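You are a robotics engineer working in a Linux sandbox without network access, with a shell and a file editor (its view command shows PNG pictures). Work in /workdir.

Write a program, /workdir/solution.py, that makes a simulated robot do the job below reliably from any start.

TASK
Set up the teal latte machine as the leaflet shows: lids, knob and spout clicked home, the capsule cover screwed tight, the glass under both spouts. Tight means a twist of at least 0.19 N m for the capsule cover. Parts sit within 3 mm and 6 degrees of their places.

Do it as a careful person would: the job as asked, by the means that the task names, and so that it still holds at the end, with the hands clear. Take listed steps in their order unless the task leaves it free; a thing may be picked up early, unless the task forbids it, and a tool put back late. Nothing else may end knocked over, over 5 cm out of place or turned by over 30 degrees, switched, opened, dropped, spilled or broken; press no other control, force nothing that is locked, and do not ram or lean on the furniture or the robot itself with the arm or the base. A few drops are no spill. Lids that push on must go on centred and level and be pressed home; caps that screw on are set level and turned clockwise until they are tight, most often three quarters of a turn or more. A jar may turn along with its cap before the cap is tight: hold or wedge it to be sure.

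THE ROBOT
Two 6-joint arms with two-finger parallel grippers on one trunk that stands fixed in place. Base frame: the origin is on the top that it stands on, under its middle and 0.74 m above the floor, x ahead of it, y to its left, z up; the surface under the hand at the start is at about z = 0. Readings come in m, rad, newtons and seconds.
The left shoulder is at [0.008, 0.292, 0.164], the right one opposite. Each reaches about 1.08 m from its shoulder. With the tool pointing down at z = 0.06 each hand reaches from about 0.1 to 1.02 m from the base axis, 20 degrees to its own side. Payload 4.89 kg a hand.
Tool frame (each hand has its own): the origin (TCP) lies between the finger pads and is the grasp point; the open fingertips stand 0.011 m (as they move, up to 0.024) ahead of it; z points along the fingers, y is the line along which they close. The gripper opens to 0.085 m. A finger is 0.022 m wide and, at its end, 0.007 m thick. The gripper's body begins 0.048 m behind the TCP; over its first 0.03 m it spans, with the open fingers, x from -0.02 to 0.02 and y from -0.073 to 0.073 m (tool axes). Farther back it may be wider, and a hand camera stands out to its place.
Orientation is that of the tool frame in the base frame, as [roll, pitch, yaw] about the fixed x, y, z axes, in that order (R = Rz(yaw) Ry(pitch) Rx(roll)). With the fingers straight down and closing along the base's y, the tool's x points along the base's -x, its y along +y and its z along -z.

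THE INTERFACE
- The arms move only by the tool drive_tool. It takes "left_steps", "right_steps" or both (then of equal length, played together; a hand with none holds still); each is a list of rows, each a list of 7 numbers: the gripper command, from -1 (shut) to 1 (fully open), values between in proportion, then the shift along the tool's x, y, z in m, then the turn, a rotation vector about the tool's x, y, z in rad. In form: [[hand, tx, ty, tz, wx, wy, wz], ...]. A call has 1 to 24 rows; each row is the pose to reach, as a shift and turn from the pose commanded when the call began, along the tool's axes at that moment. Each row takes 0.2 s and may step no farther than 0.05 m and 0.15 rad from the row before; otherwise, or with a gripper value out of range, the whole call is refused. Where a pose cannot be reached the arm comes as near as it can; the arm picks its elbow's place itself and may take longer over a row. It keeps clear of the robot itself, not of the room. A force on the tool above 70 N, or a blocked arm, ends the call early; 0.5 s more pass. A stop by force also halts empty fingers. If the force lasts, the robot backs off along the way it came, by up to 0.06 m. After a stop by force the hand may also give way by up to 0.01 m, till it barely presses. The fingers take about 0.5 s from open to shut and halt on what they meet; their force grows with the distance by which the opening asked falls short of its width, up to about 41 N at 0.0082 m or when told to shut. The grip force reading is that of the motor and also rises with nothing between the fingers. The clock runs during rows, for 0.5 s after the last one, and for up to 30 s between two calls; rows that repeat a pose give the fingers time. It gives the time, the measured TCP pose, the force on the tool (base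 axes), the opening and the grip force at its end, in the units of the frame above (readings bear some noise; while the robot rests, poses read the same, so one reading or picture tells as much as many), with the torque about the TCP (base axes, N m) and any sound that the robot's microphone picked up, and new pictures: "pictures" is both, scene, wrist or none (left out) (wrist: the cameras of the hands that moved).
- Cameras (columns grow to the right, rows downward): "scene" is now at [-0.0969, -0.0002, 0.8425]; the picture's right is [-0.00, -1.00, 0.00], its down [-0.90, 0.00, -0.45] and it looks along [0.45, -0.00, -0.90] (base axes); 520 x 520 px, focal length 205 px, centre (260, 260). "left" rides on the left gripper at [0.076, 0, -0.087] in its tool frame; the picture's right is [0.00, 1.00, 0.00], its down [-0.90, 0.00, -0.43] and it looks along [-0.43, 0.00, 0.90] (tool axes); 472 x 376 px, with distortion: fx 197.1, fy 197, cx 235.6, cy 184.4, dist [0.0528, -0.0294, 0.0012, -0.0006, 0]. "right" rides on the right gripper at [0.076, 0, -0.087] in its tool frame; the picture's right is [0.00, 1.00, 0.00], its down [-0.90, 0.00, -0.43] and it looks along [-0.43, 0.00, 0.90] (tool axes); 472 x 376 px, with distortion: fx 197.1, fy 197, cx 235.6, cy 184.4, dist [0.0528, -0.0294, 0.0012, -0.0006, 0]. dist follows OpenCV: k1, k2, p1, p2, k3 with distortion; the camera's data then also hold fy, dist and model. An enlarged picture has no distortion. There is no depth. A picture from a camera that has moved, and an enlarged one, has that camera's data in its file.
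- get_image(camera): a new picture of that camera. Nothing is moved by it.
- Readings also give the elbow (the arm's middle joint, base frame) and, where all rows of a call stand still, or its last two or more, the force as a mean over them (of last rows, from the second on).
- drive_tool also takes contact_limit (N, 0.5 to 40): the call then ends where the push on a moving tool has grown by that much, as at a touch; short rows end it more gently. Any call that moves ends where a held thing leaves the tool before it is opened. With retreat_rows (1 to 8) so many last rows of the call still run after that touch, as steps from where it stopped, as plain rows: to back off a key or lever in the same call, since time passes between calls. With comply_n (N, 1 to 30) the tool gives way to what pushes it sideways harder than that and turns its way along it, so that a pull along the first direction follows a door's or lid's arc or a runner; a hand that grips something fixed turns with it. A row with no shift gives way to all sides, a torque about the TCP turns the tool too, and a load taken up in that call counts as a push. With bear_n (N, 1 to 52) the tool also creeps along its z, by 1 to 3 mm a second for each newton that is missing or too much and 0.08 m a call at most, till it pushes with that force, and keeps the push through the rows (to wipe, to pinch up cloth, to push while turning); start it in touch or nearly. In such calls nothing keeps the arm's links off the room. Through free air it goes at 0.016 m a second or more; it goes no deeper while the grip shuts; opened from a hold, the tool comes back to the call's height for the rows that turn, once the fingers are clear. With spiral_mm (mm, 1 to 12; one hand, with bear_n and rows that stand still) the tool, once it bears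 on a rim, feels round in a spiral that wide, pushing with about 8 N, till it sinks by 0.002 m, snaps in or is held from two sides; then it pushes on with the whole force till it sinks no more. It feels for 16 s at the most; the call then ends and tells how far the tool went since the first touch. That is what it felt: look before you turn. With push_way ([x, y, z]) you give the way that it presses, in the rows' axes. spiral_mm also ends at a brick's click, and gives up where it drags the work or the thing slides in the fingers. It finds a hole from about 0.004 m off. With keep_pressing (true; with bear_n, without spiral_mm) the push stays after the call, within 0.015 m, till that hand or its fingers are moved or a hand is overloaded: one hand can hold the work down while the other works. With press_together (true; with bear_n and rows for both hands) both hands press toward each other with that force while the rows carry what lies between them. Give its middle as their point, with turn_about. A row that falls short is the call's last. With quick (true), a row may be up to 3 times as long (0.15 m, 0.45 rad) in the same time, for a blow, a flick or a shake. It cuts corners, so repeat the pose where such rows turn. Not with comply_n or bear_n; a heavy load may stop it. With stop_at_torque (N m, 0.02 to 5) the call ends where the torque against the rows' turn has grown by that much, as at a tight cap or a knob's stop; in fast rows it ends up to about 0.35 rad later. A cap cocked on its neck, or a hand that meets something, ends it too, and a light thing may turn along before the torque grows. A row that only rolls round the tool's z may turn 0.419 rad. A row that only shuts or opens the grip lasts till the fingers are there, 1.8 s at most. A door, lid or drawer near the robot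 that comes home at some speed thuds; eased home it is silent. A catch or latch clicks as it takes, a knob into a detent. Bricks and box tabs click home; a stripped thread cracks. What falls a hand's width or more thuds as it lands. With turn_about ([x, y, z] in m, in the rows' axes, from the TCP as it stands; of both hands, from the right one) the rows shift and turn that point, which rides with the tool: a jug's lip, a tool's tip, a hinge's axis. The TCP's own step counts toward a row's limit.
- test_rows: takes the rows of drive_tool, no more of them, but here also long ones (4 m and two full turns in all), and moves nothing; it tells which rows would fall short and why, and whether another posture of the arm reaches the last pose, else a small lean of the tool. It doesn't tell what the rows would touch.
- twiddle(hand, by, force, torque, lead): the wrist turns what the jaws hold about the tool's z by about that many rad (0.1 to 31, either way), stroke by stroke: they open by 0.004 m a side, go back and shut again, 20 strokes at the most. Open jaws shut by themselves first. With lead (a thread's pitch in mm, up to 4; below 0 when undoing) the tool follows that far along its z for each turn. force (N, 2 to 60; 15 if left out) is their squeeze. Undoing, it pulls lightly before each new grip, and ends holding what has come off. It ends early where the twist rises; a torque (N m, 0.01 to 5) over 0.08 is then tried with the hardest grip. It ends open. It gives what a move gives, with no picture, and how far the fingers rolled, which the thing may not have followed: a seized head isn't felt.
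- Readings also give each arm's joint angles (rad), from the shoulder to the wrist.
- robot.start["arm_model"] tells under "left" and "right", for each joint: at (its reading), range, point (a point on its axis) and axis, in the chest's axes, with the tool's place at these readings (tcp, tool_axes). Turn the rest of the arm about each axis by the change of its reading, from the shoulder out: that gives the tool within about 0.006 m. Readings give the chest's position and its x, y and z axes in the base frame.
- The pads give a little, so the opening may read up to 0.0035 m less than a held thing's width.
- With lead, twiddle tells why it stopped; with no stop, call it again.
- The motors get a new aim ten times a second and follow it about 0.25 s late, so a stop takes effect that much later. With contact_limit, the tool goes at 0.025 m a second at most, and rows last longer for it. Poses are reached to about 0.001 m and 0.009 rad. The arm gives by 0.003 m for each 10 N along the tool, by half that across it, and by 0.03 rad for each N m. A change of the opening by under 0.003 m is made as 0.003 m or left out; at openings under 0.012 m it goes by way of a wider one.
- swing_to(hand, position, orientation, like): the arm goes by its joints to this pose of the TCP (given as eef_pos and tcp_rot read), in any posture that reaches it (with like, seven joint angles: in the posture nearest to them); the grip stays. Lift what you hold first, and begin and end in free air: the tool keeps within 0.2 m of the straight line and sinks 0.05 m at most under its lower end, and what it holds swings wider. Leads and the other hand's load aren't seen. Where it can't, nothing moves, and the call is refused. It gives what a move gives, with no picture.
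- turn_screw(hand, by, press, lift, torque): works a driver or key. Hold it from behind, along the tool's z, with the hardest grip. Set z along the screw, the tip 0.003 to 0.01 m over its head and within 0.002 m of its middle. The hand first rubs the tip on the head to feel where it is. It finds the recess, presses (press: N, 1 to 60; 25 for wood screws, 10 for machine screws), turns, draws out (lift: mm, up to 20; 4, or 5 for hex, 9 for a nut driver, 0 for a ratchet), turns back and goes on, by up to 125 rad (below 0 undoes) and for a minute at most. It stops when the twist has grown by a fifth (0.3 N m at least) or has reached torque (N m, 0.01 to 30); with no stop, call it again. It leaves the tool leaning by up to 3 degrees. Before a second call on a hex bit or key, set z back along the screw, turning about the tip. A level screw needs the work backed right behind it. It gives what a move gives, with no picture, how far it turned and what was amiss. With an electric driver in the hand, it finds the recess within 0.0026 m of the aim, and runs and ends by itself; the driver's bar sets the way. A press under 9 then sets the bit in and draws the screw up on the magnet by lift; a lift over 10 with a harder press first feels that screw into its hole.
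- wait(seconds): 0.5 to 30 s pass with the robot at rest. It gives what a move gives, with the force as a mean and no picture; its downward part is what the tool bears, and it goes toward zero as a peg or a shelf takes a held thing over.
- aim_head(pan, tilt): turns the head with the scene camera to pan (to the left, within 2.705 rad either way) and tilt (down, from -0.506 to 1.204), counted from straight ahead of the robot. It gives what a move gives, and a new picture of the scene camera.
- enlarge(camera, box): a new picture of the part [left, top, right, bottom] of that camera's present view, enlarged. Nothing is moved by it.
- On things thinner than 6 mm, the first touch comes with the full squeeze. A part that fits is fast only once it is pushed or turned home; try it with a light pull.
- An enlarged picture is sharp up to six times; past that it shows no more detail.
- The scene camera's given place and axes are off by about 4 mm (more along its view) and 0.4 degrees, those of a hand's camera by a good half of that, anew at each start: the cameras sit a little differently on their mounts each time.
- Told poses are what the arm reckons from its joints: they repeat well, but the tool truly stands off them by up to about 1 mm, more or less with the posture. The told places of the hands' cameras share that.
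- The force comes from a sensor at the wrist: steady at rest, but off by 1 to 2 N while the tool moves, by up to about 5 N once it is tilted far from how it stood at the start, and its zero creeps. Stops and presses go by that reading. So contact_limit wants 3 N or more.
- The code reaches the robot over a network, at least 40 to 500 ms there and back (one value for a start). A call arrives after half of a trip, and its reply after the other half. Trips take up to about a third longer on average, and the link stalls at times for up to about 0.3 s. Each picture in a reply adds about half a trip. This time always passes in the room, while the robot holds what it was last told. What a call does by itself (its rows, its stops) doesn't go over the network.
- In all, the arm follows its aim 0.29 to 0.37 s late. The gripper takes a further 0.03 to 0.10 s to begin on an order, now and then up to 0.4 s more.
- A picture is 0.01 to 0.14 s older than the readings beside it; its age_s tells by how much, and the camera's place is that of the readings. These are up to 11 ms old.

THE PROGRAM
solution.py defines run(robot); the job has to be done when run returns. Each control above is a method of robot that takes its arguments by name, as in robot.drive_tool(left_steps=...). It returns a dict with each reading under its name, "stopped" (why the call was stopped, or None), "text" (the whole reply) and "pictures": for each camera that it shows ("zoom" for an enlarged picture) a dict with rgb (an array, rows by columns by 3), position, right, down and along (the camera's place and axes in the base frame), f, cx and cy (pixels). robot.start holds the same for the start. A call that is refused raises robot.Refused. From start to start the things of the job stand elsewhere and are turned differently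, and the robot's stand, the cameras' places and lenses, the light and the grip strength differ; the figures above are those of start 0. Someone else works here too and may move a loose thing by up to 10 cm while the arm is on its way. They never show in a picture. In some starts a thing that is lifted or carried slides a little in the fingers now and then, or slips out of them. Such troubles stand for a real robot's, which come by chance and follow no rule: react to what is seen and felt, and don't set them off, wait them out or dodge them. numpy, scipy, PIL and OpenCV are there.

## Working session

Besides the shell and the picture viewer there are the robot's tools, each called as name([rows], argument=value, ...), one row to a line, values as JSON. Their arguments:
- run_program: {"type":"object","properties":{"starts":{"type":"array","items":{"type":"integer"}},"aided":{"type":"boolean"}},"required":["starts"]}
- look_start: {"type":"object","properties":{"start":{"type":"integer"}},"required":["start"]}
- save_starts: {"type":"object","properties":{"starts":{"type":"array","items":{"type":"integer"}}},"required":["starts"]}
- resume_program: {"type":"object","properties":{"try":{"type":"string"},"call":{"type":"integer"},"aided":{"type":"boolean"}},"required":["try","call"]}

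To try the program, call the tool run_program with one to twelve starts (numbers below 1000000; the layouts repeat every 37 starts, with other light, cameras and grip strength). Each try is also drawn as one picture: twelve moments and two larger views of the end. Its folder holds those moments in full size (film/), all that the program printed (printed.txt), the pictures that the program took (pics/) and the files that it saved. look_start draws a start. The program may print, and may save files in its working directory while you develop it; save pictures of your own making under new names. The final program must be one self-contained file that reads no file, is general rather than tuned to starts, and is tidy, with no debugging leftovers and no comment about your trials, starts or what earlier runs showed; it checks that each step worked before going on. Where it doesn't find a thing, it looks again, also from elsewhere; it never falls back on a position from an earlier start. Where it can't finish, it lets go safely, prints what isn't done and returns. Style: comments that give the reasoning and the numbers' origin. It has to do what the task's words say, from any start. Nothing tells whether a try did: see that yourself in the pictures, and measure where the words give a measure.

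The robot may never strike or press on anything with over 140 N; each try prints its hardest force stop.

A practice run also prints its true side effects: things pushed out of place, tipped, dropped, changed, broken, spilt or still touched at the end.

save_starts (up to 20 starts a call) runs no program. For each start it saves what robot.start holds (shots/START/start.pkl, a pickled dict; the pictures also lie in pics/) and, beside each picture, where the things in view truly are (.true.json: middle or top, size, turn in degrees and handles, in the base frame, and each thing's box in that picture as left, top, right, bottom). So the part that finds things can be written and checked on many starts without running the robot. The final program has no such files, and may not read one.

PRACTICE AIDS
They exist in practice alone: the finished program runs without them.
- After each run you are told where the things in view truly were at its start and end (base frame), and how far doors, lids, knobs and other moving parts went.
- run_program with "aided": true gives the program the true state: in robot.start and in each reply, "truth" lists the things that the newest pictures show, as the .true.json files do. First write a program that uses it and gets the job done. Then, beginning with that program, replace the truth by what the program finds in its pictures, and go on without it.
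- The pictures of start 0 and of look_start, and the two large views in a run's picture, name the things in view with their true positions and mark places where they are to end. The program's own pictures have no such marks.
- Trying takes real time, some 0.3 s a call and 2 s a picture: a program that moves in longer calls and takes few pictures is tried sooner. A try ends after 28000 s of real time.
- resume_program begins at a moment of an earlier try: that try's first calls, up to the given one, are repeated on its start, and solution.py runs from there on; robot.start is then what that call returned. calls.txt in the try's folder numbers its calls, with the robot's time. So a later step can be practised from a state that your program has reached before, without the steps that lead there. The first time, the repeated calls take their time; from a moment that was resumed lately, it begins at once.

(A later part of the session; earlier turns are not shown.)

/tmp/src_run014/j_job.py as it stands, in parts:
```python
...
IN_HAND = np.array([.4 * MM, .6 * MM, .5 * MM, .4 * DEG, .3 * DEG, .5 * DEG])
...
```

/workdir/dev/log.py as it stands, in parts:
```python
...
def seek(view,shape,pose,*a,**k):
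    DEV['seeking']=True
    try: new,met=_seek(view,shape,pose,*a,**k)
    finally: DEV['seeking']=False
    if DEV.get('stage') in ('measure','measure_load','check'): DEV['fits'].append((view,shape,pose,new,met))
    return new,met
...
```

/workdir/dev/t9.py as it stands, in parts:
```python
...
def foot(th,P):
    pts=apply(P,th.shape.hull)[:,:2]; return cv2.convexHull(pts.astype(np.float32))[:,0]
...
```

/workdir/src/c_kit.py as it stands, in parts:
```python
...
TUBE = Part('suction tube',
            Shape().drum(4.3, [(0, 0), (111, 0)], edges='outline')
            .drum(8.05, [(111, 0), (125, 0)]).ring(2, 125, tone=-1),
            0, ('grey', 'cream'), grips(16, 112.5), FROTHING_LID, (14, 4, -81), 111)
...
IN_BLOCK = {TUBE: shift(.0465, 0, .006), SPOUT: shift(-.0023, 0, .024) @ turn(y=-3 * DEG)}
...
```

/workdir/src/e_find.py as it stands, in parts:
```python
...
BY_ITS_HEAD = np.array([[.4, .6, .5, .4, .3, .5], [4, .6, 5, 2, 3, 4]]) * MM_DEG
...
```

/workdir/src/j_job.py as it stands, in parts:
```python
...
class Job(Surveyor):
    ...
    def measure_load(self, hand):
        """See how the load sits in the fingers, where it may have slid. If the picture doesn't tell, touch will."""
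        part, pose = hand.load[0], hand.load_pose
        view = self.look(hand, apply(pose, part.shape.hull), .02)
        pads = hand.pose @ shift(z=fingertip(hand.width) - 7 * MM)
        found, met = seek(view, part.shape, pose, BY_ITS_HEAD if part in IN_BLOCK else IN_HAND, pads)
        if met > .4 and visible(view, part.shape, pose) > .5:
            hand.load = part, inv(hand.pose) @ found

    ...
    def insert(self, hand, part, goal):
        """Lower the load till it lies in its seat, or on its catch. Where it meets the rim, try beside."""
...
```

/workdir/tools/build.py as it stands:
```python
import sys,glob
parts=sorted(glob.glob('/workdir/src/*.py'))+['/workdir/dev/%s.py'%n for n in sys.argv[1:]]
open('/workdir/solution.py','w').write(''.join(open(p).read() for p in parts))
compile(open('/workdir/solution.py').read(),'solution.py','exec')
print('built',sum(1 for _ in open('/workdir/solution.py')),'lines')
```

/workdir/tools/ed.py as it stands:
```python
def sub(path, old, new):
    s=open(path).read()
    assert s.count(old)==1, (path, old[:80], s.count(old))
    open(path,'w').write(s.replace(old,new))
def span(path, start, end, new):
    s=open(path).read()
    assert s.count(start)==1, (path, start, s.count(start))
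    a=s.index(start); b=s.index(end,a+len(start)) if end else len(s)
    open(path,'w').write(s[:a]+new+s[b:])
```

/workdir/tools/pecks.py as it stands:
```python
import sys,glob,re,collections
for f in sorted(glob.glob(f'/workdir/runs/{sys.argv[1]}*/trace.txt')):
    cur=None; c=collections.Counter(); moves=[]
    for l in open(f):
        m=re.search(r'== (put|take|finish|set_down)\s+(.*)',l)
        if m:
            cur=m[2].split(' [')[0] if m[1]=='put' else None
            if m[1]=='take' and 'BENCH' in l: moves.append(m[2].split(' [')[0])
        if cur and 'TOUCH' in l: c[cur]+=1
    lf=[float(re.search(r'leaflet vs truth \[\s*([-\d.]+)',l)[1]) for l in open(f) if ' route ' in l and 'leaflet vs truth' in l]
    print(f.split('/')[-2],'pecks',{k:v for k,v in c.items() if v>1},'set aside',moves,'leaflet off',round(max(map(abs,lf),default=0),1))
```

```bash
cd /workdir && python3 - <<'EOF'
import sys; sys.path.insert(0,'tools')
from ed import sub
sub('src/j_job.py',"""        found, met = seek(view, part.shape, pose, BY_ITS_HEAD if part in IN_BLOCK else IN_HAND, pads)
""","""        # The rim of the hole under the tube looks much like the tube's own foot.
        found, met = seek(view, part.shape, pose, BY_ITS_HEAD if part in IN_BLOCK else IN_HAND, pads,
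                          doubt=.12 if part is TUBE else .04)
""")
EOF
python3 tools/build.py names log routes
```

```text
built 2814 lines
```

run_program(starts=[1163,1164,1166,1167,1169,1170,1172,1174,1177,1179,1181,1182], aided=true)

```text
start 1163: the program ran to its end; ended at 1240 s after 589 calls; force stops 0; side effects: none; picture: runs/051_start1163/film.png
truly, at the start (base frame, m): teal latte machine middle [0.395, 0.033, 0.092], turned -90.0 degrees; small drip tray middle [0.358, 0.258, 0.012], turned 133.0 degrees; drip grid middle [0.487, 0.256, 0.007], turned -31.0 degrees; tall water tank middle [0.55, 0.406, 0.07], turned -143.0 degrees; purple coffee capsule middle [0.267, -0.059, 0.013], turned 104.0 degrees; short milk container middle [0.412, -0.218, 0.048], turned 6.0 degrees; suction tube middle [0.263, -0.236, 0.069], turned -98.0 degrees; latte glass middle [0.416, 0.356, 0.038], turned -72.0 degrees; water tank lid middle [0.176, 0.274, 0.013], turned 97.0 degrees; capsule cover middle [0.209, 0.062, 0.023], turned -132.0 degrees; frothing lid middle [0.21, -0.357, 0.015], turned 147.0 degrees; froth knob middle [0.211, -0.015, 0.011], turned 113.0 degrees; milk spout middle [0.274, -0.165, 0.038], turned -98.0 degrees; leaflet middle [0.624, 0.03, 0.233], turned -90.0 degrees; letter d middle [0.443, -0.446, 0.038], turned -90.0 degrees; letter h middle [0.387, -0.446, 0.038], turned -90.0 degrees
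truly, at the end (base frame, m): teal latte machine middle [0.395, 0.033, 0.092], turned -90.0 degrees; small drip tray middle [0.349, 0.03, 0.02], turned 90.0 degrees; drip grid middle [0.349, 0.029, 0.033], turned 90.0 degrees; tall water tank middle [0.415, 0.123, 0.082], turned 90.0 degrees; short milk container middle [0.35, -0.062, 0.06], turned 90.0 degrees; latte glass middle [0.348, 0.029, 0.078], turned 88.0 degrees; water tank lid middle [0.415, 0.123, 0.159], turned 90.0 degrees; capsule cover middle [0.42, 0.03, 0.198], turned 96.0 degrees; frothing lid middle [0.35, -0.062, 0.116], turned -90.0 degrees; froth knob middle [0.354, -0.076, 0.142], turned 96.0 degrees; milk spout middle [0.338, -0.012, 0.134], turned -91.0 degrees; leaflet middle [0.624, 0.03, 0.233], turned -90.0 degrees; drying block middle [0.27, -0.19, 0.018], turned -98.0 degrees; letter h middle [0.387, -0.446, 0.038], turned -90.0 degrees; letter d middle [0.443, -0.446, 0.038], turned -90.0 degrees; letter i middle [0.387, -0.492, 0.038], turned -90.0 degrees
#588 The latte machine is set up.
off: []
calls 589 time 1239 cpu 142

start 1164: the program ran to its end; ended at 1203 s after 643 calls; force stops 0; side effects: none; picture: runs/051_start1164/film.png
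truly, at the start (base frame, m): teal latte machine middle [0.385, 0.031, 0.092], turned -92.0 degrees; small drip tray middle [0.26, 0.231, 0.012], turned -109.0 degrees; drip grid middle [0.194, 0.127, 0.007], turned -113.0 degrees; tall water tank middle [0.445, 0.242, 0.07], turned 76.0 degrees; purple coffee capsule middle [0.215, -0.246, 0.013], turned 153.0 degrees; short milk container middle [0.543, -0.251, 0.048], turned -72.0 degrees; suction tube middle [0.3, -0.239, 0.069], turned -90.0 degrees; latte glass middle [0.347, 0.354, 0.038], turned -85.0 degrees; water tank lid middle [0.567, 0.426, 0.013], turned -151.0 degrees; capsule cover middle [0.12, -0.026, 0.023], turned -125.0 degrees; frothing lid middle [0.335, -0.352, 0.015], turned -31.0 degrees; froth knob middle [0.161, -0.115, 0.011], turned 91.0 degrees; milk spout middle [0.3, -0.167, 0.038], turned -90.0 degrees; leaflet middle [0.62, 0.021, 0.233], turned -91.0 degrees; letter d middle [0.443, -0.446, 0.038], turned -90.0 degrees; letter h middle [0.387, -0.446, 0.038], turned -90.0 degrees
truly, at the end (base frame, m): teal latte machine middle [0.385, 0.031, 0.092], turned -92.0 degrees; small drip tray middle [0.34, 0.03, 0.02], turned -92.0 degrees; drip grid middle [0.34, 0.029, 0.033], turned 87.0 degrees; tall water tank middle [0.409, 0.121, 0.082], turned -92.0 degrees; short milk container middle [0.337, -0.063, 0.06], turned -92.0 degrees; latte glass middle [0.339, 0.029, 0.078], turned 74.0 degrees; water tank lid middle [0.409, 0.121, 0.159], turned 88.0 degrees; capsule cover middle [0.41, 0.027, 0.198], turned -27.0 degrees; frothing lid middle [0.337, -0.063, 0.116], turned -92.0 degrees; froth knob middle [0.341, -0.077, 0.142], turned 123.0 degrees; milk spout middle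 [0.326, -0.012, 0.134], turned -93.0 degrees; leaflet middle [0.62, 0.021, 0.233], turned -91.0 degrees; letter d middle [0.443, -0.446, 0.038], turned -90.0 degrees; letter h middle [0.387, -0.446, 0.038], turned -90.0 degrees; letter e middle [0.443, -0.492, 0.038], turned -90.0 degrees; drying block middle [0.3, -0.193, 0.018], turned -90.0 degrees
#71 Trouble: the drip tray has slipped out of the fingers.
#410 TRUTH MOVED frothing lid [0.335, -0.352, 0.015] -> [0.386, -0.365, 0.015] tilt 0
#412 Trouble: the frothing lid does not show where it was.
#642 The latte machine is set up.
off: []
calls 643 time 1202 cpu 176

start 1166: the program ran to its end; ended at 1750 s after 495 calls; force stops 0; side effects: none; picture: runs/051_start1166/film.png
truly, at the start (base frame, m): teal latte machine middle [0.409, -0.057, 0.092], turned -85.0 degrees; small drip tray middle [0.343, 0.171, 0.012], turned 127.0 degrees; drip grid middle [0.144, 0.274, 0.007], turned 79.0 degrees; tall water tank middle [0.167, 0.012, 0.07], turned -170.0 degrees; purple coffee capsule middle [0.451, -0.253, 0.013], turned -128.0 degrees; short milk container middle [0.097, -0.112, 0.048], turned 89.0 degrees; suction tube middle [0.315, -0.335, 0.069], turned -102.0 degrees; latte glass middle [0.291, 0.316, 0.038], turned 87.0 degrees; water tank lid middle [0.459, 0.301, 0.013], turned -113.0 degrees; capsule cover middle [0.162, 0.138, 0.023], turned 6.0 degrees; frothing lid middle [0.377, -0.434, 0.015], turned 151.0 degrees; milk spout middle [0.33, -0.264, 0.038], turned -102.0 degrees; leaflet middle [0.632, -0.062, 0.233], turned -90.0 degrees; letter d middle [0.443, -0.546, 0.038], turned -90.0 degrees; letter e middle [0.443, -0.592, 0.038], turned -90.0 degrees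; letter h middle [0.387, -0.546, 0.038], turned -90.0 degrees
truly, at the end (base frame, m): teal latte machine middle [0.409, -0.057, 0.092], turned -85.0 degrees; small drip tray middle [0.364, -0.063, 0.02], turned -85.0 degrees; drip grid middle [0.363, -0.063, 0.033], turned -85.0 degrees; tall water tank middle [0.088, -0.073, 0.027], turned 112.0 degrees; purple coffee capsule middle [0.451, -0.253, 0.013], turned -128.0 degrees; short milk container middle [0.106, -0.16, 0.048], turned 111.0 degrees; suction tube middle [0.315, -0.335, 0.069], turned -102.0 degrees; latte glass middle [0.291, 0.316, 0.038], turned 87.0 degrees; water tank lid middle [0.459, 0.301, 0.013], turned -113.0 degrees; capsule cover middle [0.162, 0.138, 0.023], turned 6.0 degrees; frothing lid middle [0.377, -0.434, 0.015], turned 151.0 degrees; froth knob middle [0.234, -0.375, 0.011], turned -97.0 degrees; milk spout middle [0.33, -0.264, 0.038], turned -102.0 degrees; leaflet middle [0.632, -0.062, 0.233], turned -90.0 degrees; drying block middle [0.325, -0.29, 0.018], turned -102.0 degrees; letter d middle [0.443, -0.546, 0.038], turned -90.0 degrees
#168 TRUTH MOVED short milk container [0.097, -0.112, 0.048] -> [0.099, -0.133, 0.048] tilt 0
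#168 Trouble: the water tank has slipped out of the fingers.
#304 Trouble: the water tank is nowhere to be seen.
#351 TRUTH MOVED short milk container [0.101, -0.14, 0.048] -> [0.106, -0.16, 0.048] tilt 0
#458 Trouble: the water tank is nowhere to be seen.
#494 Giving up: the water tank could not be fitted.
#494 Not fitted: water tank, tank lid, capsule, capsule cover, milk container, frothing lid, suction tube, froth knob, milk spout, glass.
off: 10
calls 495 time 1750 cpu 919

start 1167: the program ran to its end; ended at 1289 s after 597 calls; force stops 0; side effects: none; picture: runs/051_start1167/film.png
truly, at the start (base frame, m): teal latte machine middle [0.401, 0.112, 0.092], turned -100.0 degrees; small drip tray middle [0.072, 0.213, 0.012], turned -118.0 degrees; drip grid middle [0.263, 0.527, 0.007], turned 22.0 degrees; tall water tank middle [0.35, 0.346, 0.07], turned -14.0 degrees; purple coffee capsule middle [0.1, -0.09, 0.013], turned 75.0 degrees; short milk container middle [0.525, -0.219, 0.048], turned -8.0 degrees; suction tube middle [0.377, -0.17, 0.069], turned -92.0 degrees; latte glass middle [0.211, 0.203, 0.038], turned 168.0 degrees; water tank lid middle [0.552, 0.464, 0.013], turned -143.0 degrees; capsule cover middle [0.223, 0.103, 0.023], turned 75.0 degrees; frothing lid middle [0.289, -0.16, 0.015], turned 97.0 degrees; froth knob middle [0.256, -0.021, 0.011], turned 123.0 degrees; milk spout middle [0.38, -0.098, 0.038], turned -92.0 degrees; letter d middle [0.443, -0.396, 0.038], turned -90.0 degrees; leaflet middle [0.624, 0.08, 0.233], turned -90.0 degrees; letter e middle [0.443, -0.442, 0.038], turned -90.0 degrees
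truly, at the end (base frame, m): teal latte machine middle [0.402, 0.112, 0.092], turned -100.0 degrees; small drip tray middle [0.357, 0.116, 0.02], turned 80.0 degrees; drip grid middle [0.357, 0.117, 0.033], turned 80.0 degrees; tall water tank middle [0.438, 0.197, 0.082], turned -100.0 degrees; short milk container middle [0.341, 0.027, 0.06], turned 80.0 degrees; suction tube middle [0.343, 0.012, 0.083], turned -71.0 degrees; latte glass middle [0.356, 0.117, 0.078], turned 54.0 degrees; water tank lid middle [0.438, 0.197, 0.159], turned 80.0 degrees; capsule cover middle [0.426, 0.104, 0.198], turned -78.0 degrees; frothing lid middle [0.341, 0.027, 0.116], turned -100.0 degrees; froth knob middle [0.343, 0.012, 0.142], turned 97.0 degrees; milk spout middle [0.337, 0.078, 0.134], turned -100.0 degrees; letter d middle [0.443, -0.396, 0.038], turned -90.0 degrees; letter h middle [0.387, -0.396, 0.038], turned -90.0 degrees; letter e middle [0.443, -0.442, 0.038], turned -90.0 degrees; letter i middle [0.387, -0.442, 0.038], turned -90.0 degrees
#596 The latte machine is set up.
off: []
calls 597 time 1288 cpu 135

start 1169: the program ran to its end; ended at 1039 s after 551 calls; force stops 0; side effects: none; picture: runs/051_start1169/film.png
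truly, at the start (base frame, m): teal latte machine middle [0.365, 0.08, 0.092], turned -91.0 degrees; small drip tray middle [0.192, 0.325, 0.012], turned -14.0 degrees; drip grid middle [0.186, 0.17, 0.007], turned -43.0 degrees; tall water tank middle [0.391, 0.301, 0.07], turned -89.0 degrees; purple coffee capsule middle [0.238, 0.008, 0.013], turned -75.0 degrees; short milk container middle [0.472, -0.276, 0.048], turned -1.0 degrees; suction tube middle [0.257, -0.207, 0.069], turned -86.0 degrees; latte glass middle [0.33, 0.519, 0.038], turned -5.0 degrees; water tank lid middle [0.389, 0.417, 0.013], turned -27.0 degrees; capsule cover middle [0.166, -0.24, 0.023], turned 134.0 degrees; frothing lid middle [0.4, -0.171, 0.015], turned 95.0 degrees; froth knob middle [0.323, -0.133, 0.011], turned -9.0 degrees; milk spout middle [0.251, -0.135, 0.038], turned -86.0 degrees; leaflet middle [0.574, 0.08, 0.233], turned -90.0 degrees; letter d middle [0.393, -0.396, 0.038], turned -90.0 degrees; letter e middle [0.393, -0.442, 0.038], turned -90.0 degrees
truly, at the end (base frame, m): teal latte machine middle [0.363, 0.081, 0.092], turned -92.0 degrees; small drip tray middle [0.318, 0.081, 0.02], turned -92.0 degrees; drip grid middle [0.318, 0.081, 0.033], turned 88.0 degrees; tall water tank middle [0.386, 0.171, 0.082], turned 88.0 degrees; short milk container middle [0.314, -0.011, 0.06], turned 88.0 degrees; suction tube middle [0.318, -0.025, 0.083], turned -60.0 degrees; latte glass middle [0.317, 0.081, 0.078], turned -178.0 degrees; water tank lid middle [0.386, 0.171, 0.159], turned -92.0 degrees; capsule cover middle [0.388, 0.077, 0.198], turned -40.0 degrees; frothing lid middle [0.314, -0.011, 0.116], turned -92.0 degrees; froth knob middle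 [0.318, -0.025, 0.142], turned -6.0 degrees; milk spout middle [0.303, 0.04, 0.134], turned -92.0 degrees; leaflet middle [0.574, 0.08, 0.233], turned -90.0 degrees; letter d middle [0.393, -0.396, 0.038], turned -90.0 degrees; letter h middle [0.337, -0.396, 0.038], turned -90.0 degrees; letter e middle [0.393, -0.442, 0.038], turned -90.0 degrees
#550 The latte machine is set up.
off: []
calls 551 time 1039 cpu 141

start 1170: the program ran to its end; ended at 1276 s after 654 calls; force stops 0; side effects: none; picture: runs/051_start1170/film.png
truly, at the start (base frame, m): teal latte machine middle [0.374, 0.124, 0.092], turned -90.0 degrees; small drip tray middle [0.218, 0.383, 0.012], turned -74.0 degrees; drip grid middle [0.125, 0.115, 0.007], turned -66.0 degrees; tall water tank middle [0.228, 0.014, 0.07], turned -88.0 degrees; purple coffee capsule middle [0.219, -0.082, 0.013], turned -111.0 degrees; short milk container middle [0.097, -0.118, 0.048], turned 44.0 degrees; suction tube middle [0.312, -0.191, 0.069], turned -75.0 degrees; water tank lid middle [0.482, 0.371, 0.013], turned -116.0 degrees; capsule cover middle [0.326, 0.361, 0.023], turned -85.0 degrees; frothing lid middle [0.439, -0.206, 0.015], turned 38.0 degrees; froth knob middle [0.194, 0.23, 0.011], turned 140.0 degrees; milk spout middle [0.293, -0.122, 0.038], turned -75.0 degrees; leaflet middle [0.574, 0.08, 0.233], turned -90.0 degrees; drying block middle [0.3, -0.147, 0.018], turned -75.0 degrees; letter d middle [0.393, -0.396, 0.038], turned -90.0 degrees
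truly, at the end (base frame, m): teal latte machine middle [0.374, 0.124, 0.092], turned -90.0 degrees; small drip tray middle [0.329, 0.12, 0.02], turned 90.0 degrees; drip grid middle [0.329, 0.121, 0.033], turned 90.0 degrees; tall water tank middle [0.395, 0.215, 0.082], turned 90.0 degrees; short milk container middle [0.33, 0.029, 0.06], turned -90.0 degrees; suction tube middle [0.335, 0.015, 0.083], turned -44.0 degrees; latte glass middle [0.328, 0.12, 0.078], turned 159.0 degrees; water tank lid middle [0.395, 0.215, 0.159], turned -90.0 degrees; capsule cover middle [0.399, 0.121, 0.198], turned -71.0 degrees; frothing lid middle [0.33, 0.029, 0.116], turned -90.0 degrees; froth knob middle [0.335, 0.015, 0.142], turned 125.0 degrees; milk spout middle [0.317, 0.079, 0.134], turned -90.0 degrees; leaflet middle [0.574, 0.08, 0.233], turned -90.0 degrees; letter d middle [0.393, -0.396, 0.038], turned -90.0 degrees; letter h middle [0.337, -0.396, 0.038], turned -90.0 degrees; letter e middle [0.393, -0.442, 0.038], turned -90.0 degrees
#653 The latte machine is set up.
off: []
calls 654 time 1276 cpu 172

start 1172: the program ran to its end; ended at 1178 s after 626 calls; force stops 0; side effects: none; picture: runs/051_start1172/film.png
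truly, at the start (base frame, m): teal latte machine middle [0.373, -0.062, 0.092], turned -87.0 degrees; small drip tray middle [0.374, 0.242, 0.012], turned 178.0 degrees; drip grid middle [0.169, 0.014, 0.007], turned 27.0 degrees; tall water tank middle [0.449, 0.176, 0.07], turned 89.0 degrees; purple coffee capsule middle [0.233, -0.099, 0.013], turned -155.0 degrees; short milk container middle [0.4, -0.287, 0.048], turned -68.0 degrees; suction tube middle [0.313, -0.37, 0.069], turned -93.0 degrees; latte glass middle [0.332, 0.138, 0.038], turned 74.0 degrees; water tank lid middle [0.252, 0.308, 0.013], turned 164.0 degrees; capsule cover middle [0.1, -0.181, 0.023], turned -157.0 degrees; frothing lid middle [0.245, -0.442, 0.015], turned -12.0 degrees; froth knob middle [0.183, -0.237, 0.011], turned -87.0 degrees; milk spout middle [0.317, -0.298, 0.038], turned -93.0 degrees; leaflet middle [0.624, -0.07, 0.233], turned -90.0 degrees; letter d middle [0.443, -0.546, 0.038], turned -90.0 degrees; letter h middle [0.387, -0.546, 0.038], turned -90.0 degrees
truly, at the end (base frame, m): teal latte machine middle [0.372, -0.062, 0.092], turned -88.0 degrees; small drip tray middle [0.327, -0.066, 0.02], turned -88.0 degrees; drip grid middle [0.326, -0.067, 0.033], turned -88.0 degrees; tall water tank middle [0.389, 0.029, 0.082], turned 92.0 degrees; short milk container middle [0.332, -0.157, 0.06], turned -88.0 degrees; suction tube middle [0.336, -0.171, 0.083], turned -28.0 degrees; latte glass middle [0.326, -0.066, 0.078], turned -174.0 degrees; water tank lid middle [0.389, 0.029, 0.159], turned 92.0 degrees; capsule cover middle [0.397, -0.064, 0.198], turned 130.0 degrees; frothing lid middle [0.332, -0.157, 0.116], turned -88.0 degrees; froth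 knob middle [0.336, -0.171, 0.142], turned -125.0 degrees; milk spout middle [0.317, -0.108, 0.134], turned -87.0 degrees; drying block middle [0.315, -0.323, 0.018], turned -93.0 degrees; letter h middle [0.387, -0.546, 0.038], turned -90.0 degrees; leaflet middle [0.624, -0.07, 0.233], turned -90.0 degrees
#180 Trouble: the drip grid does not sit in its place.
#336 Trouble: the capsule cover has slipped out of the fingers.
#394 Trouble: the milk container has slipped out of the fingers.
#625 The latte machine is set up.
off: []
calls 626 time 1177 cpu 168

start 1174: the program ran to its end; ended at 1091 s after 567 calls; force stops 0; side effects: none; picture: runs/051_start1174/film.png
truly, at the start (base frame, m): teal latte machine middle [0.381, 0.03, 0.092], turned -90.0 degrees; small drip tray middle [0.403, 0.42, 0.012], turned -26.0 degrees; drip grid middle [0.205, 0.167, 0.007], turned 6.0 degrees; tall water tank middle [0.252, 0.388, 0.07], turned -180.0 degrees; purple coffee capsule middle [0.229, 0.074, 0.013], turned 121.0 degrees; short milk container middle [0.196, -0.307, 0.048], turned -179.0 degrees; suction tube middle [0.293, -0.245, 0.069], turned -83.0 degrees; latte glass middle [0.436, 0.259, 0.038], turned -39.0 degrees; water tank lid middle [0.253, 0.269, 0.013], turned -20.0 degrees; capsule cover middle [0.144, 0.047, 0.023], turned -94.0 degrees; frothing lid middle [0.343, -0.326, 0.015], turned 172.0 degrees; froth knob middle [0.22, -0.089, 0.011], turned 39.0 degrees; milk spout middle [0.284, -0.174, 0.038], turned -83.0 degrees; leaflet middle [0.624, 0.03, 0.233], turned -90.0 degrees; letter d middle [0.443, -0.446, 0.038], turned -90.0 degrees; letter e middle [0.443, -0.492, 0.038], turned -90.0 degrees
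truly, at the end (base frame, m): teal latte machine middle [0.381, 0.03, 0.092], turned -90.0 degrees; small drip tray middle [0.336, 0.026, 0.02], turned -90.0 degrees; drip grid middle [0.336, 0.026, 0.033], turned -91.0 degrees; tall water tank middle [0.401, 0.121, 0.082], turned -90.0 degrees; short milk container middle [0.336, -0.065, 0.06], turned 90.0 degrees; latte glass middle [0.335, 0.026, 0.078], turned 32.0 degrees; water tank lid middle [0.401, 0.121, 0.159], turned 90.0 degrees; capsule cover middle [0.406, 0.027, 0.198], turned 81.0 degrees; frothing lid middle [0.336, -0.065, 0.116], turned -90.0 degrees; froth knob middle [0.34, -0.079, 0.142], turned 20.0 degrees; milk spout middle [0.323, -0.014, 0.134], turned -90.0 degrees; drying block middle [0.287, -0.199, 0.018], turned -83.0 degrees; leaflet middle [0.624, 0.03, 0.233], turned -90.0 degrees; letter h middle [0.387, -0.446, 0.038], turned -90.0 degrees; letter d middle [0.443, -0.446, 0.038], turned -90.0 degrees; letter i middle [0.387, -0.492, 0.038], turned -90.0 degrees
#566 The latte machine is set up.
off: []
calls 567 time 1090 cpu 141

start 1177: the program ran to its end; ended at 1008 s after 580 calls; force stops 0; side effects: none; picture: runs/051_start1177/film.png
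truly, at the start (base frame, m): teal latte machine middle [0.411, 0.05, 0.092], turned -87.0 degrees; small drip tray middle [0.37, 0.441, 0.012], turned -171.0 degrees; drip grid middle [0.324, 0.294, 0.007], turned -4.0 degrees; tall water tank middle [0.452, 0.259, 0.07], turned -88.0 degrees; purple coffee capsule middle [0.231, -0.337, 0.013], turned -38.0 degrees; short milk container middle [0.361, -0.252, 0.048], turned 176.0 degrees; suction tube middle [0.272, -0.227, 0.069], turned -88.0 degrees; latte glass middle [0.088, 0.265, 0.038], turned -157.0 degrees; water tank lid middle [0.561, 0.335, 0.013], turned 149.0 degrees; capsule cover middle [0.245, 0.099, 0.023], turned 33.0 degrees; frothing lid middle [0.492, -0.338, 0.015], turned -131.0 degrees; froth knob middle [0.177, -0.018, 0.011], turned 152.0 degrees; milk spout middle [0.27, -0.154, 0.038], turned -88.0 degrees; leaflet middle [0.624, 0.03, 0.233], turned -90.0 degrees; letter d middle [0.443, -0.446, 0.038], turned -90.0 degrees; letter e middle [0.443, -0.492, 0.038], turned -90.0 degrees
truly, at the end (base frame, m): teal latte machine middle [0.41, 0.05, 0.092], turned -88.0 degrees; small drip tray middle [0.365, 0.045, 0.02], turned 93.0 degrees; drip grid middle [0.364, 0.045, 0.033], turned -88.0 degrees; tall water tank middle [0.427, 0.142, 0.082], turned -87.0 degrees; short milk container middle [0.37, -0.046, 0.06], turned 92.0 degrees; suction tube middle [0.374, -0.06, 0.083], turned -58.0 degrees; latte glass middle [0.364, 0.045, 0.078], turned 93.0 degrees; water tank lid middle [0.427, 0.142, 0.159], turned 93.0 degrees; capsule cover middle [0.435, 0.048, 0.198], turned -126.0 degrees; frothing lid middle [0.37, -0.046, 0.116], turned -88.0 degrees; froth knob middle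 [0.374, -0.06, 0.142], turned 139.0 degrees; milk spout middle [0.354, 0.003, 0.134], turned -87.0 degrees; leaflet middle [0.624, 0.03, 0.233], turned -90.0 degrees; letter d middle [0.443, -0.446, 0.038], turned -90.0 degrees; letter h middle [0.387, -0.446, 0.038], turned -90.0 degrees; letter e middle [0.443, -0.492, 0.038], turned -90.0 degrees
#531 TRUTH MOVED latte glass [0.12, 0.141, 0.038] -> [0.144, 0.212, 0.038] tilt 0
#533 Trouble: the glass does not show where it was.
#579 The latte machine is set up.
off: []
calls 580 time 1008 cpu 147

start 1179: the program ran to its end; ended at 957 s after 546 calls; force stops 0; side effects: none; picture: runs/051_start1179/film.png
truly, at the start (base frame, m): teal latte machine middle [0.409, -0.061, 0.092], turned -91.0 degrees; small drip tray middle [0.447, 0.31, 0.012], turned -165.0 degrees; drip grid middle [0.151, 0.202, 0.007], turned 37.0 degrees; tall water tank middle [0.346, 0.161, 0.07], turned -16.0 degrees; purple coffee capsule middle [0.213, -0.18, 0.013], turned -135.0 degrees; short milk container middle [0.564, -0.352, 0.048], turned -3.0 degrees; suction tube middle [0.348, -0.351, 0.069], turned -76.0 degrees; latte glass middle [0.532, 0.208, 0.038], turned 42.0 degrees; water tank lid middle [0.157, -0.029, 0.013], turned 110.0 degrees; capsule cover middle [0.264, 0.264, 0.023], turned 23.0 degrees; frothing lid middle [0.435, -0.388, 0.015], turned -59.0 degrees; froth knob middle [0.239, -0.301, 0.011], turned 96.0 degrees; milk spout middle [0.33, -0.281, 0.038], turned -76.0 degrees; leaflet middle [0.624, -0.07, 0.233], turned -90.0 degrees; letter d middle [0.443, -0.546, 0.038], turned -90.0 degrees; letter h middle [0.387, -0.546, 0.038], turned -90.0 degrees
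truly, at the end (base frame, m): teal latte machine middle [0.409, -0.061, 0.092], turned -91.0 degrees; small drip tray middle [0.364, -0.063, 0.02], turned 89.0 degrees; drip grid middle [0.364, -0.063, 0.033], turned -91.0 degrees; tall water tank middle [0.431, 0.029, 0.082], turned 89.0 degrees; purple coffee capsule middle [0.435, -0.064, 0.188], turned -136.0 degrees; short milk container middle [0.363, -0.155, 0.06], turned 89.0 degrees; suction tube middle [0.366, -0.169, 0.083], turned -17.0 degrees; latte glass middle [0.363, -0.063, 0.078], turned 57.0 degrees; water tank lid middle [0.431, 0.029, 0.159], turned 89.0 degrees; capsule cover middle [0.434, -0.064, 0.198], turned 170.0 degrees; frothing lid middle [0.363, -0.155, 0.116], turned -91.0 degrees; froth knob middle [0.366, -0.169, 0.142], turned 83.0 degrees; milk spout middle [0.351, -0.105, 0.134], turned -91.0 degrees; leaflet middle [0.624, -0.07, 0.233], turned -90.0 degrees; drying block middle [0.336, -0.306, 0.018], turned -76.0 degrees; letter d middle [0.443, -0.546, 0.038], turned -90.0 degrees
#545 The latte machine is set up.
off: []
calls 546 time 956 cpu 151

start 1181: the program ran to its end; ended at 1106 s after 631 calls; force stops 0; side effects: none; picture: runs/051_start1181/film.png
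truly, at the start (base frame, m): teal latte machine middle [0.408, 0.029, 0.092], turned -90.0 degrees; small drip tray middle [0.164, 0.05, 0.012], turned 89.0 degrees; drip grid middle [0.138, 0.142, 0.007], turned 96.0 degrees; tall water tank middle [0.537, 0.391, 0.07], turned 132.0 degrees; purple coffee capsule middle [0.258, -0.192, 0.013], turned -85.0 degrees; short milk container middle [0.167, -0.163, 0.048], turned -114.0 degrees; suction tube middle [0.368, -0.287, 0.069], turned -103.0 degrees; latte glass middle [0.374, 0.402, 0.038], turned 167.0 degrees; water tank lid middle [0.333, 0.263, 0.013], turned 9.0 degrees; capsule cover middle [0.237, 0.202, 0.023], turned -96.0 degrees; frothing lid middle [0.299, -0.386, 0.015], turned -27.0 degrees; froth knob middle [0.263, -0.049, 0.011], turned 139.0 degrees; milk spout middle [0.383, -0.216, 0.038], turned -103.0 degrees; leaflet middle [0.624, 0.03, 0.233], turned -90.0 degrees; drying block middle [0.378, -0.241, 0.018], turned -103.0 degrees; letter d middle [0.443, -0.446, 0.038], turned -90.0 degrees
truly, at the end (base frame, m): teal latte machine middle [0.408, 0.029, 0.092], turned -90.0 degrees; small drip tray middle [0.363, 0.027, 0.02], turned -90.0 degrees; drip grid middle [0.362, 0.027, 0.033], turned -90.0 degrees; tall water tank middle [0.428, 0.119, 0.082], turned 90.0 degrees; short milk container middle [0.363, -0.066, 0.06], turned 90.0 degrees; suction tube middle [0.367, -0.08, 0.083], turned -60.0 degrees; latte glass middle [0.362, 0.027, 0.078], turned -29.0 degrees; water tank lid middle [0.428, 0.119, 0.159], turned -90.0 degrees; capsule cover middle [0.433, 0.026, 0.198], turned 50.0 degrees; frothing lid middle [0.363, -0.066, 0.116], turned -90.0 degrees; froth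 knob middle [0.367, -0.08, 0.142], turned 140.0 degrees; milk spout middle [0.35, -0.015, 0.134], turned -91.0 degrees; leaflet middle [0.624, 0.03, 0.233], turned -90.0 degrees; drying block middle [0.378, -0.241, 0.018], turned -103.0 degrees; letter d middle [0.443, -0.446, 0.038], turned -90.0 degrees; letter h middle [0.387, -0.446, 0.038], turned -90.0 degrees
#630 The latte machine is set up.
off: []
calls 631 time 1106 cpu 135

start 1182: the program ran to its end; ended at 1277 s after 674 calls; force stops 0; side effects: none; picture: runs/051_start1182/film.png
truly, at the start (base frame, m): teal latte machine middle [0.306, 0.048, 0.092], turned -83.0 degrees; small drip tray middle [0.278, 0.255, 0.012], turned -95.0 degrees; drip grid middle [0.079, 0.149, 0.007], turned 77.0 degrees; tall water tank middle [0.306, 0.404, 0.07], turned -78.0 degrees; purple coffee capsule middle [0.227, -0.2, 0.013], turned 82.0 degrees; short milk container middle [0.416, -0.252, 0.048], turned 90.0 degrees; suction tube middle [0.152, -0.243, 0.069], turned -95.0 degrees; latte glass middle [0.174, 0.382, 0.038], turned 19.0 degrees; water tank lid middle [0.417, 0.296, 0.013], turned -30.0 degrees; capsule cover middle [0.145, -0.027, 0.023], turned 28.0 degrees; frothing lid middle [0.303, -0.343, 0.015], turned 5.0 degrees; froth knob middle [0.335, -0.177, 0.011], turned -6.0 degrees; milk spout middle [0.158, -0.171, 0.038], turned -95.0 degrees; leaflet middle [0.524, 0.03, 0.233], turned -90.0 degrees; letter d middle [0.343, -0.446, 0.038], turned -90.0 degrees; letter e middle [0.343, -0.492, 0.038], turned -90.0 degrees
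truly, at the end (base frame, m): teal latte machine middle [0.306, 0.048, 0.092], turned -83.0 degrees; small drip tray middle [0.262, 0.039, 0.02], turned -83.0 degrees; drip grid middle [0.262, 0.039, 0.033], turned -83.0 degrees; tall water tank middle [0.314, 0.141, 0.082], turned 97.0 degrees; purple coffee capsule middle [0.331, 0.049, 0.188], turned 59.0 degrees; short milk container middle [0.274, -0.052, 0.06], turned 97.0 degrees; suction tube middle [0.279, -0.065, 0.083], turned -170.0 degrees; latte glass middle [0.262, 0.039, 0.078], turned -162.0 degrees; water tank lid middle [0.314, 0.141, 0.159], turned -83.0 degrees; capsule cover middle [0.331, 0.048, 0.198], turned -121.0 degrees; frothing lid middle [0.274, -0.052, 0.116], turned -83.0 degrees; froth knob middle [0.28, -0.065, 0.142], turned -13.0 degrees; milk spout middle [0.254, -0.003, 0.134], turned -82.0 degrees; leaflet middle [0.524, 0.03, 0.233], turned -90.0 degrees; letter d middle [0.343, -0.446, 0.038], turned -90.0 degrees; letter h middle [0.287, -0.446, 0.038], turned -90.0 degrees
#318 TRUTH MOVED short milk container [0.416, -0.252, 0.048] -> [0.361, -0.259, 0.048] tilt 0
#320 Trouble: the milk container does not show where it was.
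#453 Trouble: the suction tube has slipped out of the fingers.
#673 The latte machine is set up.
off: []
calls 674 time 1276 cpu 213
```

```bash
cd /workdir && python3 tools/build.py; python3 tools/pecks.py 051; awk '/== take water tank/{c=1} c' runs/051_start1166/trace.txt | grep -v "review\|whole\| leaflet \[\|go_and_see" | cut -c1-210 | head -48
```

```text
built 2646 lines
051_start1163 pecks {'milk spout': 4} set aside ['drip grid'] leaflet off 0.6
051_start1164 pecks {} set aside ['frothing lid'] leaflet off 2.6
051_start1166 pecks {} set aside [] leaflet off 2.0
051_start1167 pecks {} set aside ['drip grid'] leaflet off 1.4
051_start1169 pecks {} set aside [] leaflet off 0.8
051_start1170 pecks {'tank lid': 2, 'milk container': 2, 'milk spout': 3} set aside ['water tank'] leaflet off 1.2
051_start1172 pecks {'drip tray': 6} set aside [] leaflet off 0.7
051_start1174 pecks {'drip grid': 3} set aside [] leaflet off 1.9
051_start1177 pecks {} set aside ['glass'] leaflet off 1.3
051_start1179 pecks {} set aside [] leaflet off 0.8
051_start1181 pecks {'milk spout': 4} set aside [] leaflet off 0.8
051_start1182 pecks {'tank lid': 2} set aside ['frothing lid', 'suction tube', 'suction tube'] leaflet off 0.7
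#156 t=323 == take water tank [right cost 2.6 tilt 0 w 54]
    #160 measure water tank met 0.76 moved [ 0.8  -0.85 -0.52] [ 0.01 -0.13  0.06] vs truth [ 0.76  0.23 -0.97] 0.0
    #163 measure water tank met 0.79 moved [-0.01 -0.03  0.06] [ 0.03 -0.14 -0.13] vs truth [ 0.59  0.16 -0.39] -0.1
#167 t=346 == lose water tank 
>>> TRUTH MOVED short milk container [0.097, -0.112, 0.048] -> [0.099, -0.133, 0.048] tilt 0
>>> Trouble: the water tank has slipped out of the fingers.
#168 t=350 == back_off
#170 t=350 == lose milk container 
    #176 identify water tank -> 0.30 water tank [155.41 -71.43  27.  ] lean 90 vs truth [ 71.41 -25.43  27.  ] 76.3
    #177 identify milk container -> 0.46 milk container [  99.11 -134.21    0.  ] lean 0 vs truth [ 0.11 -1.21  0.  ] -0.0
    #178 identify milk container -> 0.45 milk container [  99.09 -134.27    0.  ] lean 0 vs truth [ 0.09 -1.27  0.  ] -0.1
#180 t=367 == tiles
    #186 search 6 rests, 7 views, 12.7 s
        0.53 water tank [ 77.17 -37.07  42.5 ] lean 90 vs truth [-7.83  8.93 42.5 ] -30.6
        0.45 water tank [ 122.48 -238.37   42.5 ] lean 90 vs truth [  37.48 -192.37   42.5 ] -33.2
        0.45 water tank [ 69.96 -37.18  42.5 ] lean 90 vs truth [-15.04   8.82  42.5 ] -27.4
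        0.41 water tank [  93.92 -101.02   42.5 ] lean 90 vs truth [  8.92 -55.02  42.5 ] -33.5
        0.40 water tank [  82.97 -117.74  140.  ] lean 180 vs truth [ -2.03 -71.74 140.  ] -30.6
        0.39 water tank [ 107.84 -170.71   42.5 ] lean 90 vs truth [  22.84 -124.71   42.5 ] -30.8
        0.39 water tank [  83.25 -119.88    0.  ] lean 0 vs truth [ -1.75 -73.88   0.  ] -30.8
        0.39 water tank [ 214.28 -113.69   42.5 ] lean 90 vs truth [129.28 -67.69  42.5 ] 59.6
        0.38 water tank [ 15.27 -95.09  27.  ] lean 90 vs truth [-69.73 -49.09  27.  ] -16.6
        0.38 water tank [ 209.32 -110.56   27.  ] lean 90 vs truth [124.32 -64.56  27.  ] -30.4
        0.38 water tank [ 97.85 -36.52 140.  ] lean 180 vs truth [ 12.85   9.48 140.  ] -76.9
        0.36 water tank [ 90.44 -49.48 140.  ] lean 180 vs truth [  5.44  -3.48 140.  ] 73.2
        0.36 water tank [ 135.4  -129.93   27.  ] lean 90 vs truth [ 50.4  -83.93  27.  ] -30.5
        0.33 water tank [ 83.94 -53.43   0.  ] lean 0 vs truth [-1.06 -7.43  0.  ] 72.2
        0.32 water tank [ 74.36 -45.28  27.  ] lean 90 vs truth [-10.64   0.72  27.  ] 56.6
        0.32 water tank [ 216.91 -111.37   27.  ] lean 90 vs truth [131.91 -65.37  27.  ] -31.7
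    #189 identify water tank -> 0.42 water tank [143.3  -36.48  42.5 ] lean 90 vs truth [58.3   9.52 42.5 ] 68.7
    #197 rummage water tank 3 views at [143.3  -36.48  42.5 ] -> 0.17 lean 33 off [-61.55 -46.64   6.58] true tilt 75 42 s
    #198 identify water tank -> 0.35 water tank [153.79 -25.12  42.5 ] lean 90 vs truth [68.79 20.88 42.5 ] 74.5
    #200 identify water tank -> 0.29 water tank [ 15.28 -75.27  42.5 ] lean 90 vs truth [-69.72 -29.27  42.5 ] 61.8
    #201 identify water tank -> 0.24 water tank [ 97.85 -53.63 140.  ] lean 180 vs truth [ 12.85  -7.63 140.  ] 69.4
    #208 rummage water tank 3 views at [356.76  34.15  27.58] -> 0.17 lean 1 off [272.75  78.58  37.85] true tilt 75 40 s
    #214 rummage water tank 3 views at [446.45  41.55  27.47] -> 0.17 lean 4 off [359.13  88.24  33.42] true tilt 75 39 s
    #221 rummage water tank 3 views at [ 372.39 -155.21   27.63] -> 0.00 lean 0 off [ 285.48 -109.18   31.63] true tilt 75 41 s
    #227 rummage water tank 3 views at [ 462.09 -147.8    27.52] -> 0.21 lean 1 off [373.93 -93.48  43.78] true tilt 75 39 s
    #234 rummage water tank 3 views at [364.58 -60.53  27.61] -> 0.33 lean 97 off [277.48 -60.25 -10.35] true tilt 76 36 s
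    #237 search 6 rests, 1 views, 4.4 s
        0.49 water tank [  74.03 -107.5    27.  ] lean 90 vs truth [-13.97 -61.5   27.  ] 60.6
        0.46 water tank [ 116.53 -241.27   27.  ] lean 90 vs truth [  28.53 -195.27   27.  ] 63.8
        0.45 water tank [136.83 -26.95  27.  ] lean 90 vs truth [48.83 19.05 27.  ] -19.6
        0.45 water tank [ 109.57 -242.83   27.  ] lean 90 vs truth [  21.57 -196.83   27.  ] 60.7
        0.41 water tank [146.24 -46.36  42.5 ] lean 90 vs truth [58.24 -0.36 42.5 ] 70.0
        0.40 water tank [102.48 -59.23 140.  ] lean 180 vs truth [ 14.48 -13.23 140.  ] 70.4
        0.38 water tank [ 123.   -236.33   42.5 ] lean 90 vs truth [  35.   -190.33   42.5 ] -29.6
        0.36 water tank [141.13 -41.83  42.5 ] lean 90 vs truth [53.13  4.17 42.5 ] 70.4
```

```bash
cd /workdir && sed -n 1,175p src/c_kit.py
```

```text
# ------------------------------------------------------------- the gripper
# Sizes in mm and tool axes, measured in pictures that one hand took of the other.

# Room between each finger and a part, on the way to it and from it.
PLAY = 6 * MM


def opened(width):
    return min(.085, width + 2 * PLAY)


def fingertip(width):
    """How far the fingertips stand ahead of the TCP: they swing on links of 57 mm."""
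    return .0245 - .0572 + math.sqrt(.0572 ** 2 - (width / 2 - .005) ** 2)


def finger_joints(width):
    """Half the opening, the fingertip's z, and the (y, z) of the joints of a finger's links."""
    half, tip = width / 2 / MM, fingertip(width) / MM
    knuckle = np.array([57, -64]) + np.array([7, -25]) * width / .085
    return half, tip, np.array([(13, -80), (half + 8, tip - 43), (half + 26, tip - 51), knuckle, (35, -90)])


@functools.lru_cache
def hand_shape(width):
    """What the hand hides from the cameras."""
    half, tip, joints = finger_joints(width)
    shape = Shape().body(18, 34, 12, [(-100, 0), (-50, 4)], edges=None).drum(38, [(-200, 0), (-100, 0)], edges=None)
    for side in (-1, 1):
        shape.box(10.5, 3.3, tip - 38, tip - 1, (0, side * (half + 4)), edges=None)
        shape.box(8, 3, tip - 40, tip - 6, (0, side * (half + 10)), edges=None)
        for (a, b), depth in zip(zip(joints, joints[1:]), (18, 13, 13, 13)):
            y, z = b - a
            frame = shift(0, side * a[0] * MM, a[1] * MM) @ turn(x=math.atan2(-side * y, z))
            shape.box(depth, 6, -3, math.hypot(y, z) + 3, frame=frame, edges=None)
    return shape


@functools.lru_cache
def hand_balls(width):
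    """Balls (x, y, z, radius in m) that fill the hand: those of the fingers, and the rest."""
    half, tip, joints = finger_joints(width)
    fingers = [(x, half + 3.5, tip - z, 3.5) for x in (-7.5, 0, 7.5) for z in (3.5, 11, 21, 33)]
    fingers += [(x, half + 8, tip - z, 5) for x in (-3, 3) for z in (11, 21, 33)]
    body = [(x, *(a + (b - a) * share), 8) for (a, b), depth in zip(zip(joints, joints[1:]), (12, 7, 7, 7))
            for x in (-depth, depth) for share in (.5, 1)]
    body += [(0, 9, -64, 17), (0, 25, -84, 19)]
    fingers, body = (np.vstack([side, np.multiply(side, (1, -1, 1, 1))]) for side in (fingers, body))
    body = np.vstack([body, [(0, 0, -z, 40) for z in (115, 140, 170, 200)],
                      [(-42, 0, -95, 18), (-42, 0, -112, 18), (82, 0, -99, 21), (54, 0, -108, 12)]])
    return fingers * MM, body * MM


@dataclass(eq=False)
class Grip:
    """The tool's pose in a part's frame, the part's width there, the tilt in degrees, and how little it is liked."""
    tool: np.ndarray
    width: float
    tilt: float
    cost: float

    @property
    def seen_from_above(self):
        """Whether the hand's camera looks down on the upright part by over 17 degrees."""
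        return self.tool[2, :3] @ unit(np.array([-.076, 0, .087 + fingertip(self.width)])) < -.3


def tool_at(point, yaw, tilt, width):
    """The tool with its fingertips' middle at this point.

    With yaw and tilt 0 the fingers point down and close along y, with the camera towards -x;
    a tilt leans the hand towards its camera's side.
    """
    return shift(*point) @ turn(z=yaw) @ turn(y=math.pi - tilt) @ shift(z=-fingertip(width))


def grips(width, low, yaws=(0,), tilts=(0, 15, -15, 30, -30, 45, -45), ahead=(0,), best_tilt=0, cost=0):
    """Ways to hold a part where it is this wide, with no fingertip lower than 'low' (mm).

    Yaws and tilts are in degrees; 'ahead' moves the fingertips along the pads' width.
    """
    out = []
    for yaw, tilt, step in itertools.product(yaws, tilts, ahead):
        # The lower corner of a tilted pad, which is 22 mm wide, sets the height.
        point = apply(turn(z=yaw * DEG), [step * MM, 0, (low + 11 * abs(math.sin(tilt * DEG))) * MM])
        out.append(Grip(tool_at(point, yaw * DEG, tilt * DEG, width * MM), width * MM, abs(tilt),
                        cost + abs(tilt - best_tilt) / 15))
    return out


def by_the_wall(height):
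    """Ways to pinch a vessel's long wall, where there is no room for the fingers round it."""
    return [Grip(shift(y=25.75 * MM) @ grip.tool, grip.width, grip.tilt, grip.cost)
            for grip in grips(2.5, height - 20, (0, 180), (0, 20, -20), cost=8)]


def slanted(width, height, yaws=(0,), tilts=(45, 60, 90, 120, 135, 180), up=0):
    """Ways to hold a fallen part, with the fingertips at this height of its axis (mm), tilted to either side.

    Going from one slant to the opposite one, the hand turns the part by a quarter. 'up' moves the pads
    along their width, away from the bench. Pads that stand square reach 4 mm past the axis.
    """
    return [Grip(tool_at((0, 0, height * MM), yaw * DEG, tilt * DEG, width * MM)
                 @ shift(up * MM * np.sign(tilt), 0, 4 * MM * (tilt % 90 == 0)),
                 width * MM, abs(tilt), abs(abs(tilt) % 90 - 45) / 30)
            for yaw in yaws for tilt in {*tilts, *np.negative(tilts)} - {-180}]


def endwise(width, middle, past, tilts=(0,)):
    """Ways to hold a fallen part with the fingers closing along its axis, at this point (x, z) and so far past it.

    They serve to take it away from what it has rolled against.
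    """
    frame = shift(middle[0] * MM, 0, middle[1] * MM)
    return [Grip(frame @ turn(x=side * 90 * DEG) @ grip.tool, grip.width, 90, grip.cost)
            for side in (1, -1) for grip in grips(width, -past, (0, 180), tilts, cost=2)]


def by_the_nozzle():
    """Ways to hold the spout that lies on its side: by its nozzle, whose axis is 4 mm over the bench.

    The pads' corners reach 3.5 mm past that axis. They close level, though the spout slopes by 4 degrees.
    Unless the camera is on the side of the spout's top, a finger hides its head.
    """
    nozzle = shift(-.053, 0, .004) @ turn(y=28.3 * DEG)
    return [Grip(nozzle @ grip.tool, grip.width, 90, grip.cost + 4 * (grip.tool[2, 0] < 0)) for tilt in (36, 45, 52, 58)
            for grip in slanted(8, 0, (86, 94, 266, 274), (tilt,), up=11 - 3.5 / math.cos(tilt * DEG))]


# ----------------------------------------------------- the machine's parts
# All sizes (mm) were measured in the hand cameras' pictures. A thing's frame stands under
# its middle; the machine's x runs to its right and its y to its back.

class Thing:
    """period: the turn after which it looks the same (0: round). colours: what it looks like.

    rests: how it stands on the bench, with a span of headings. falls: the same for how it may lie after a fall.
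    """

    def __init__(self, name, shape, period=2 * math.pi, colours=()):
        self.name, self.shape, self.period, self.colours = name, shape, period, colours
        self.height = shape.samples[:, 2].max(initial=0)
        self.radius = np.hypot(*shape.samples[:, :2].T).max(initial=0)
        self.rests, self.falls = [(np.eye(4), (0, period))], []


class Part(Thing):
    """A thing that has a seat on a host.

    depth: how far (mm) it sinks between first entering the seat and being home. catch: the last
    stretch of that, which takes a push or a thread.
    """

    def __init__(self, name, shape, period, colours, grips, host, seat, depth, catch=0, round_=False):
        super().__init__(name, shape, period, colours)
        self.grips, self.host = grips, host
        self.seat, self.depth, self.catch = shift(*np.multiply(seat, MM)), depth * MM, catch * MM
        # The turns that make no difference to a grip or to the seat.
        self.turns = [turn(z=a) for a in np.arange(0, 6.28, 15 * DEG if round_ or not period else period)]
        self.fallen_grips = []

    def may_fall(self, attitudes, fallen_grips):
        """Note how it may come to lie, as (roll, pitch, spin about its axis) in degrees, and how it is held then."""
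        self.fallen_grips = fallen_grips
        for roll, pitch, spin in np.multiply(attitudes, DEG):
            pose = turn(roll, pitch) @ turn(z=spin)
            points = apply(pose, self.shape.samples[:, :3])
            middle = (points.min(0) + points.max(0)) / 2
            rest = shift(-middle[0], -middle[1], -points[:, 2].min()) @ pose
            self.falls.append((rest, (0, self.period if lean_of(pose) > 179 * DEG else 2 * math.pi)))


def machine_shape():
```

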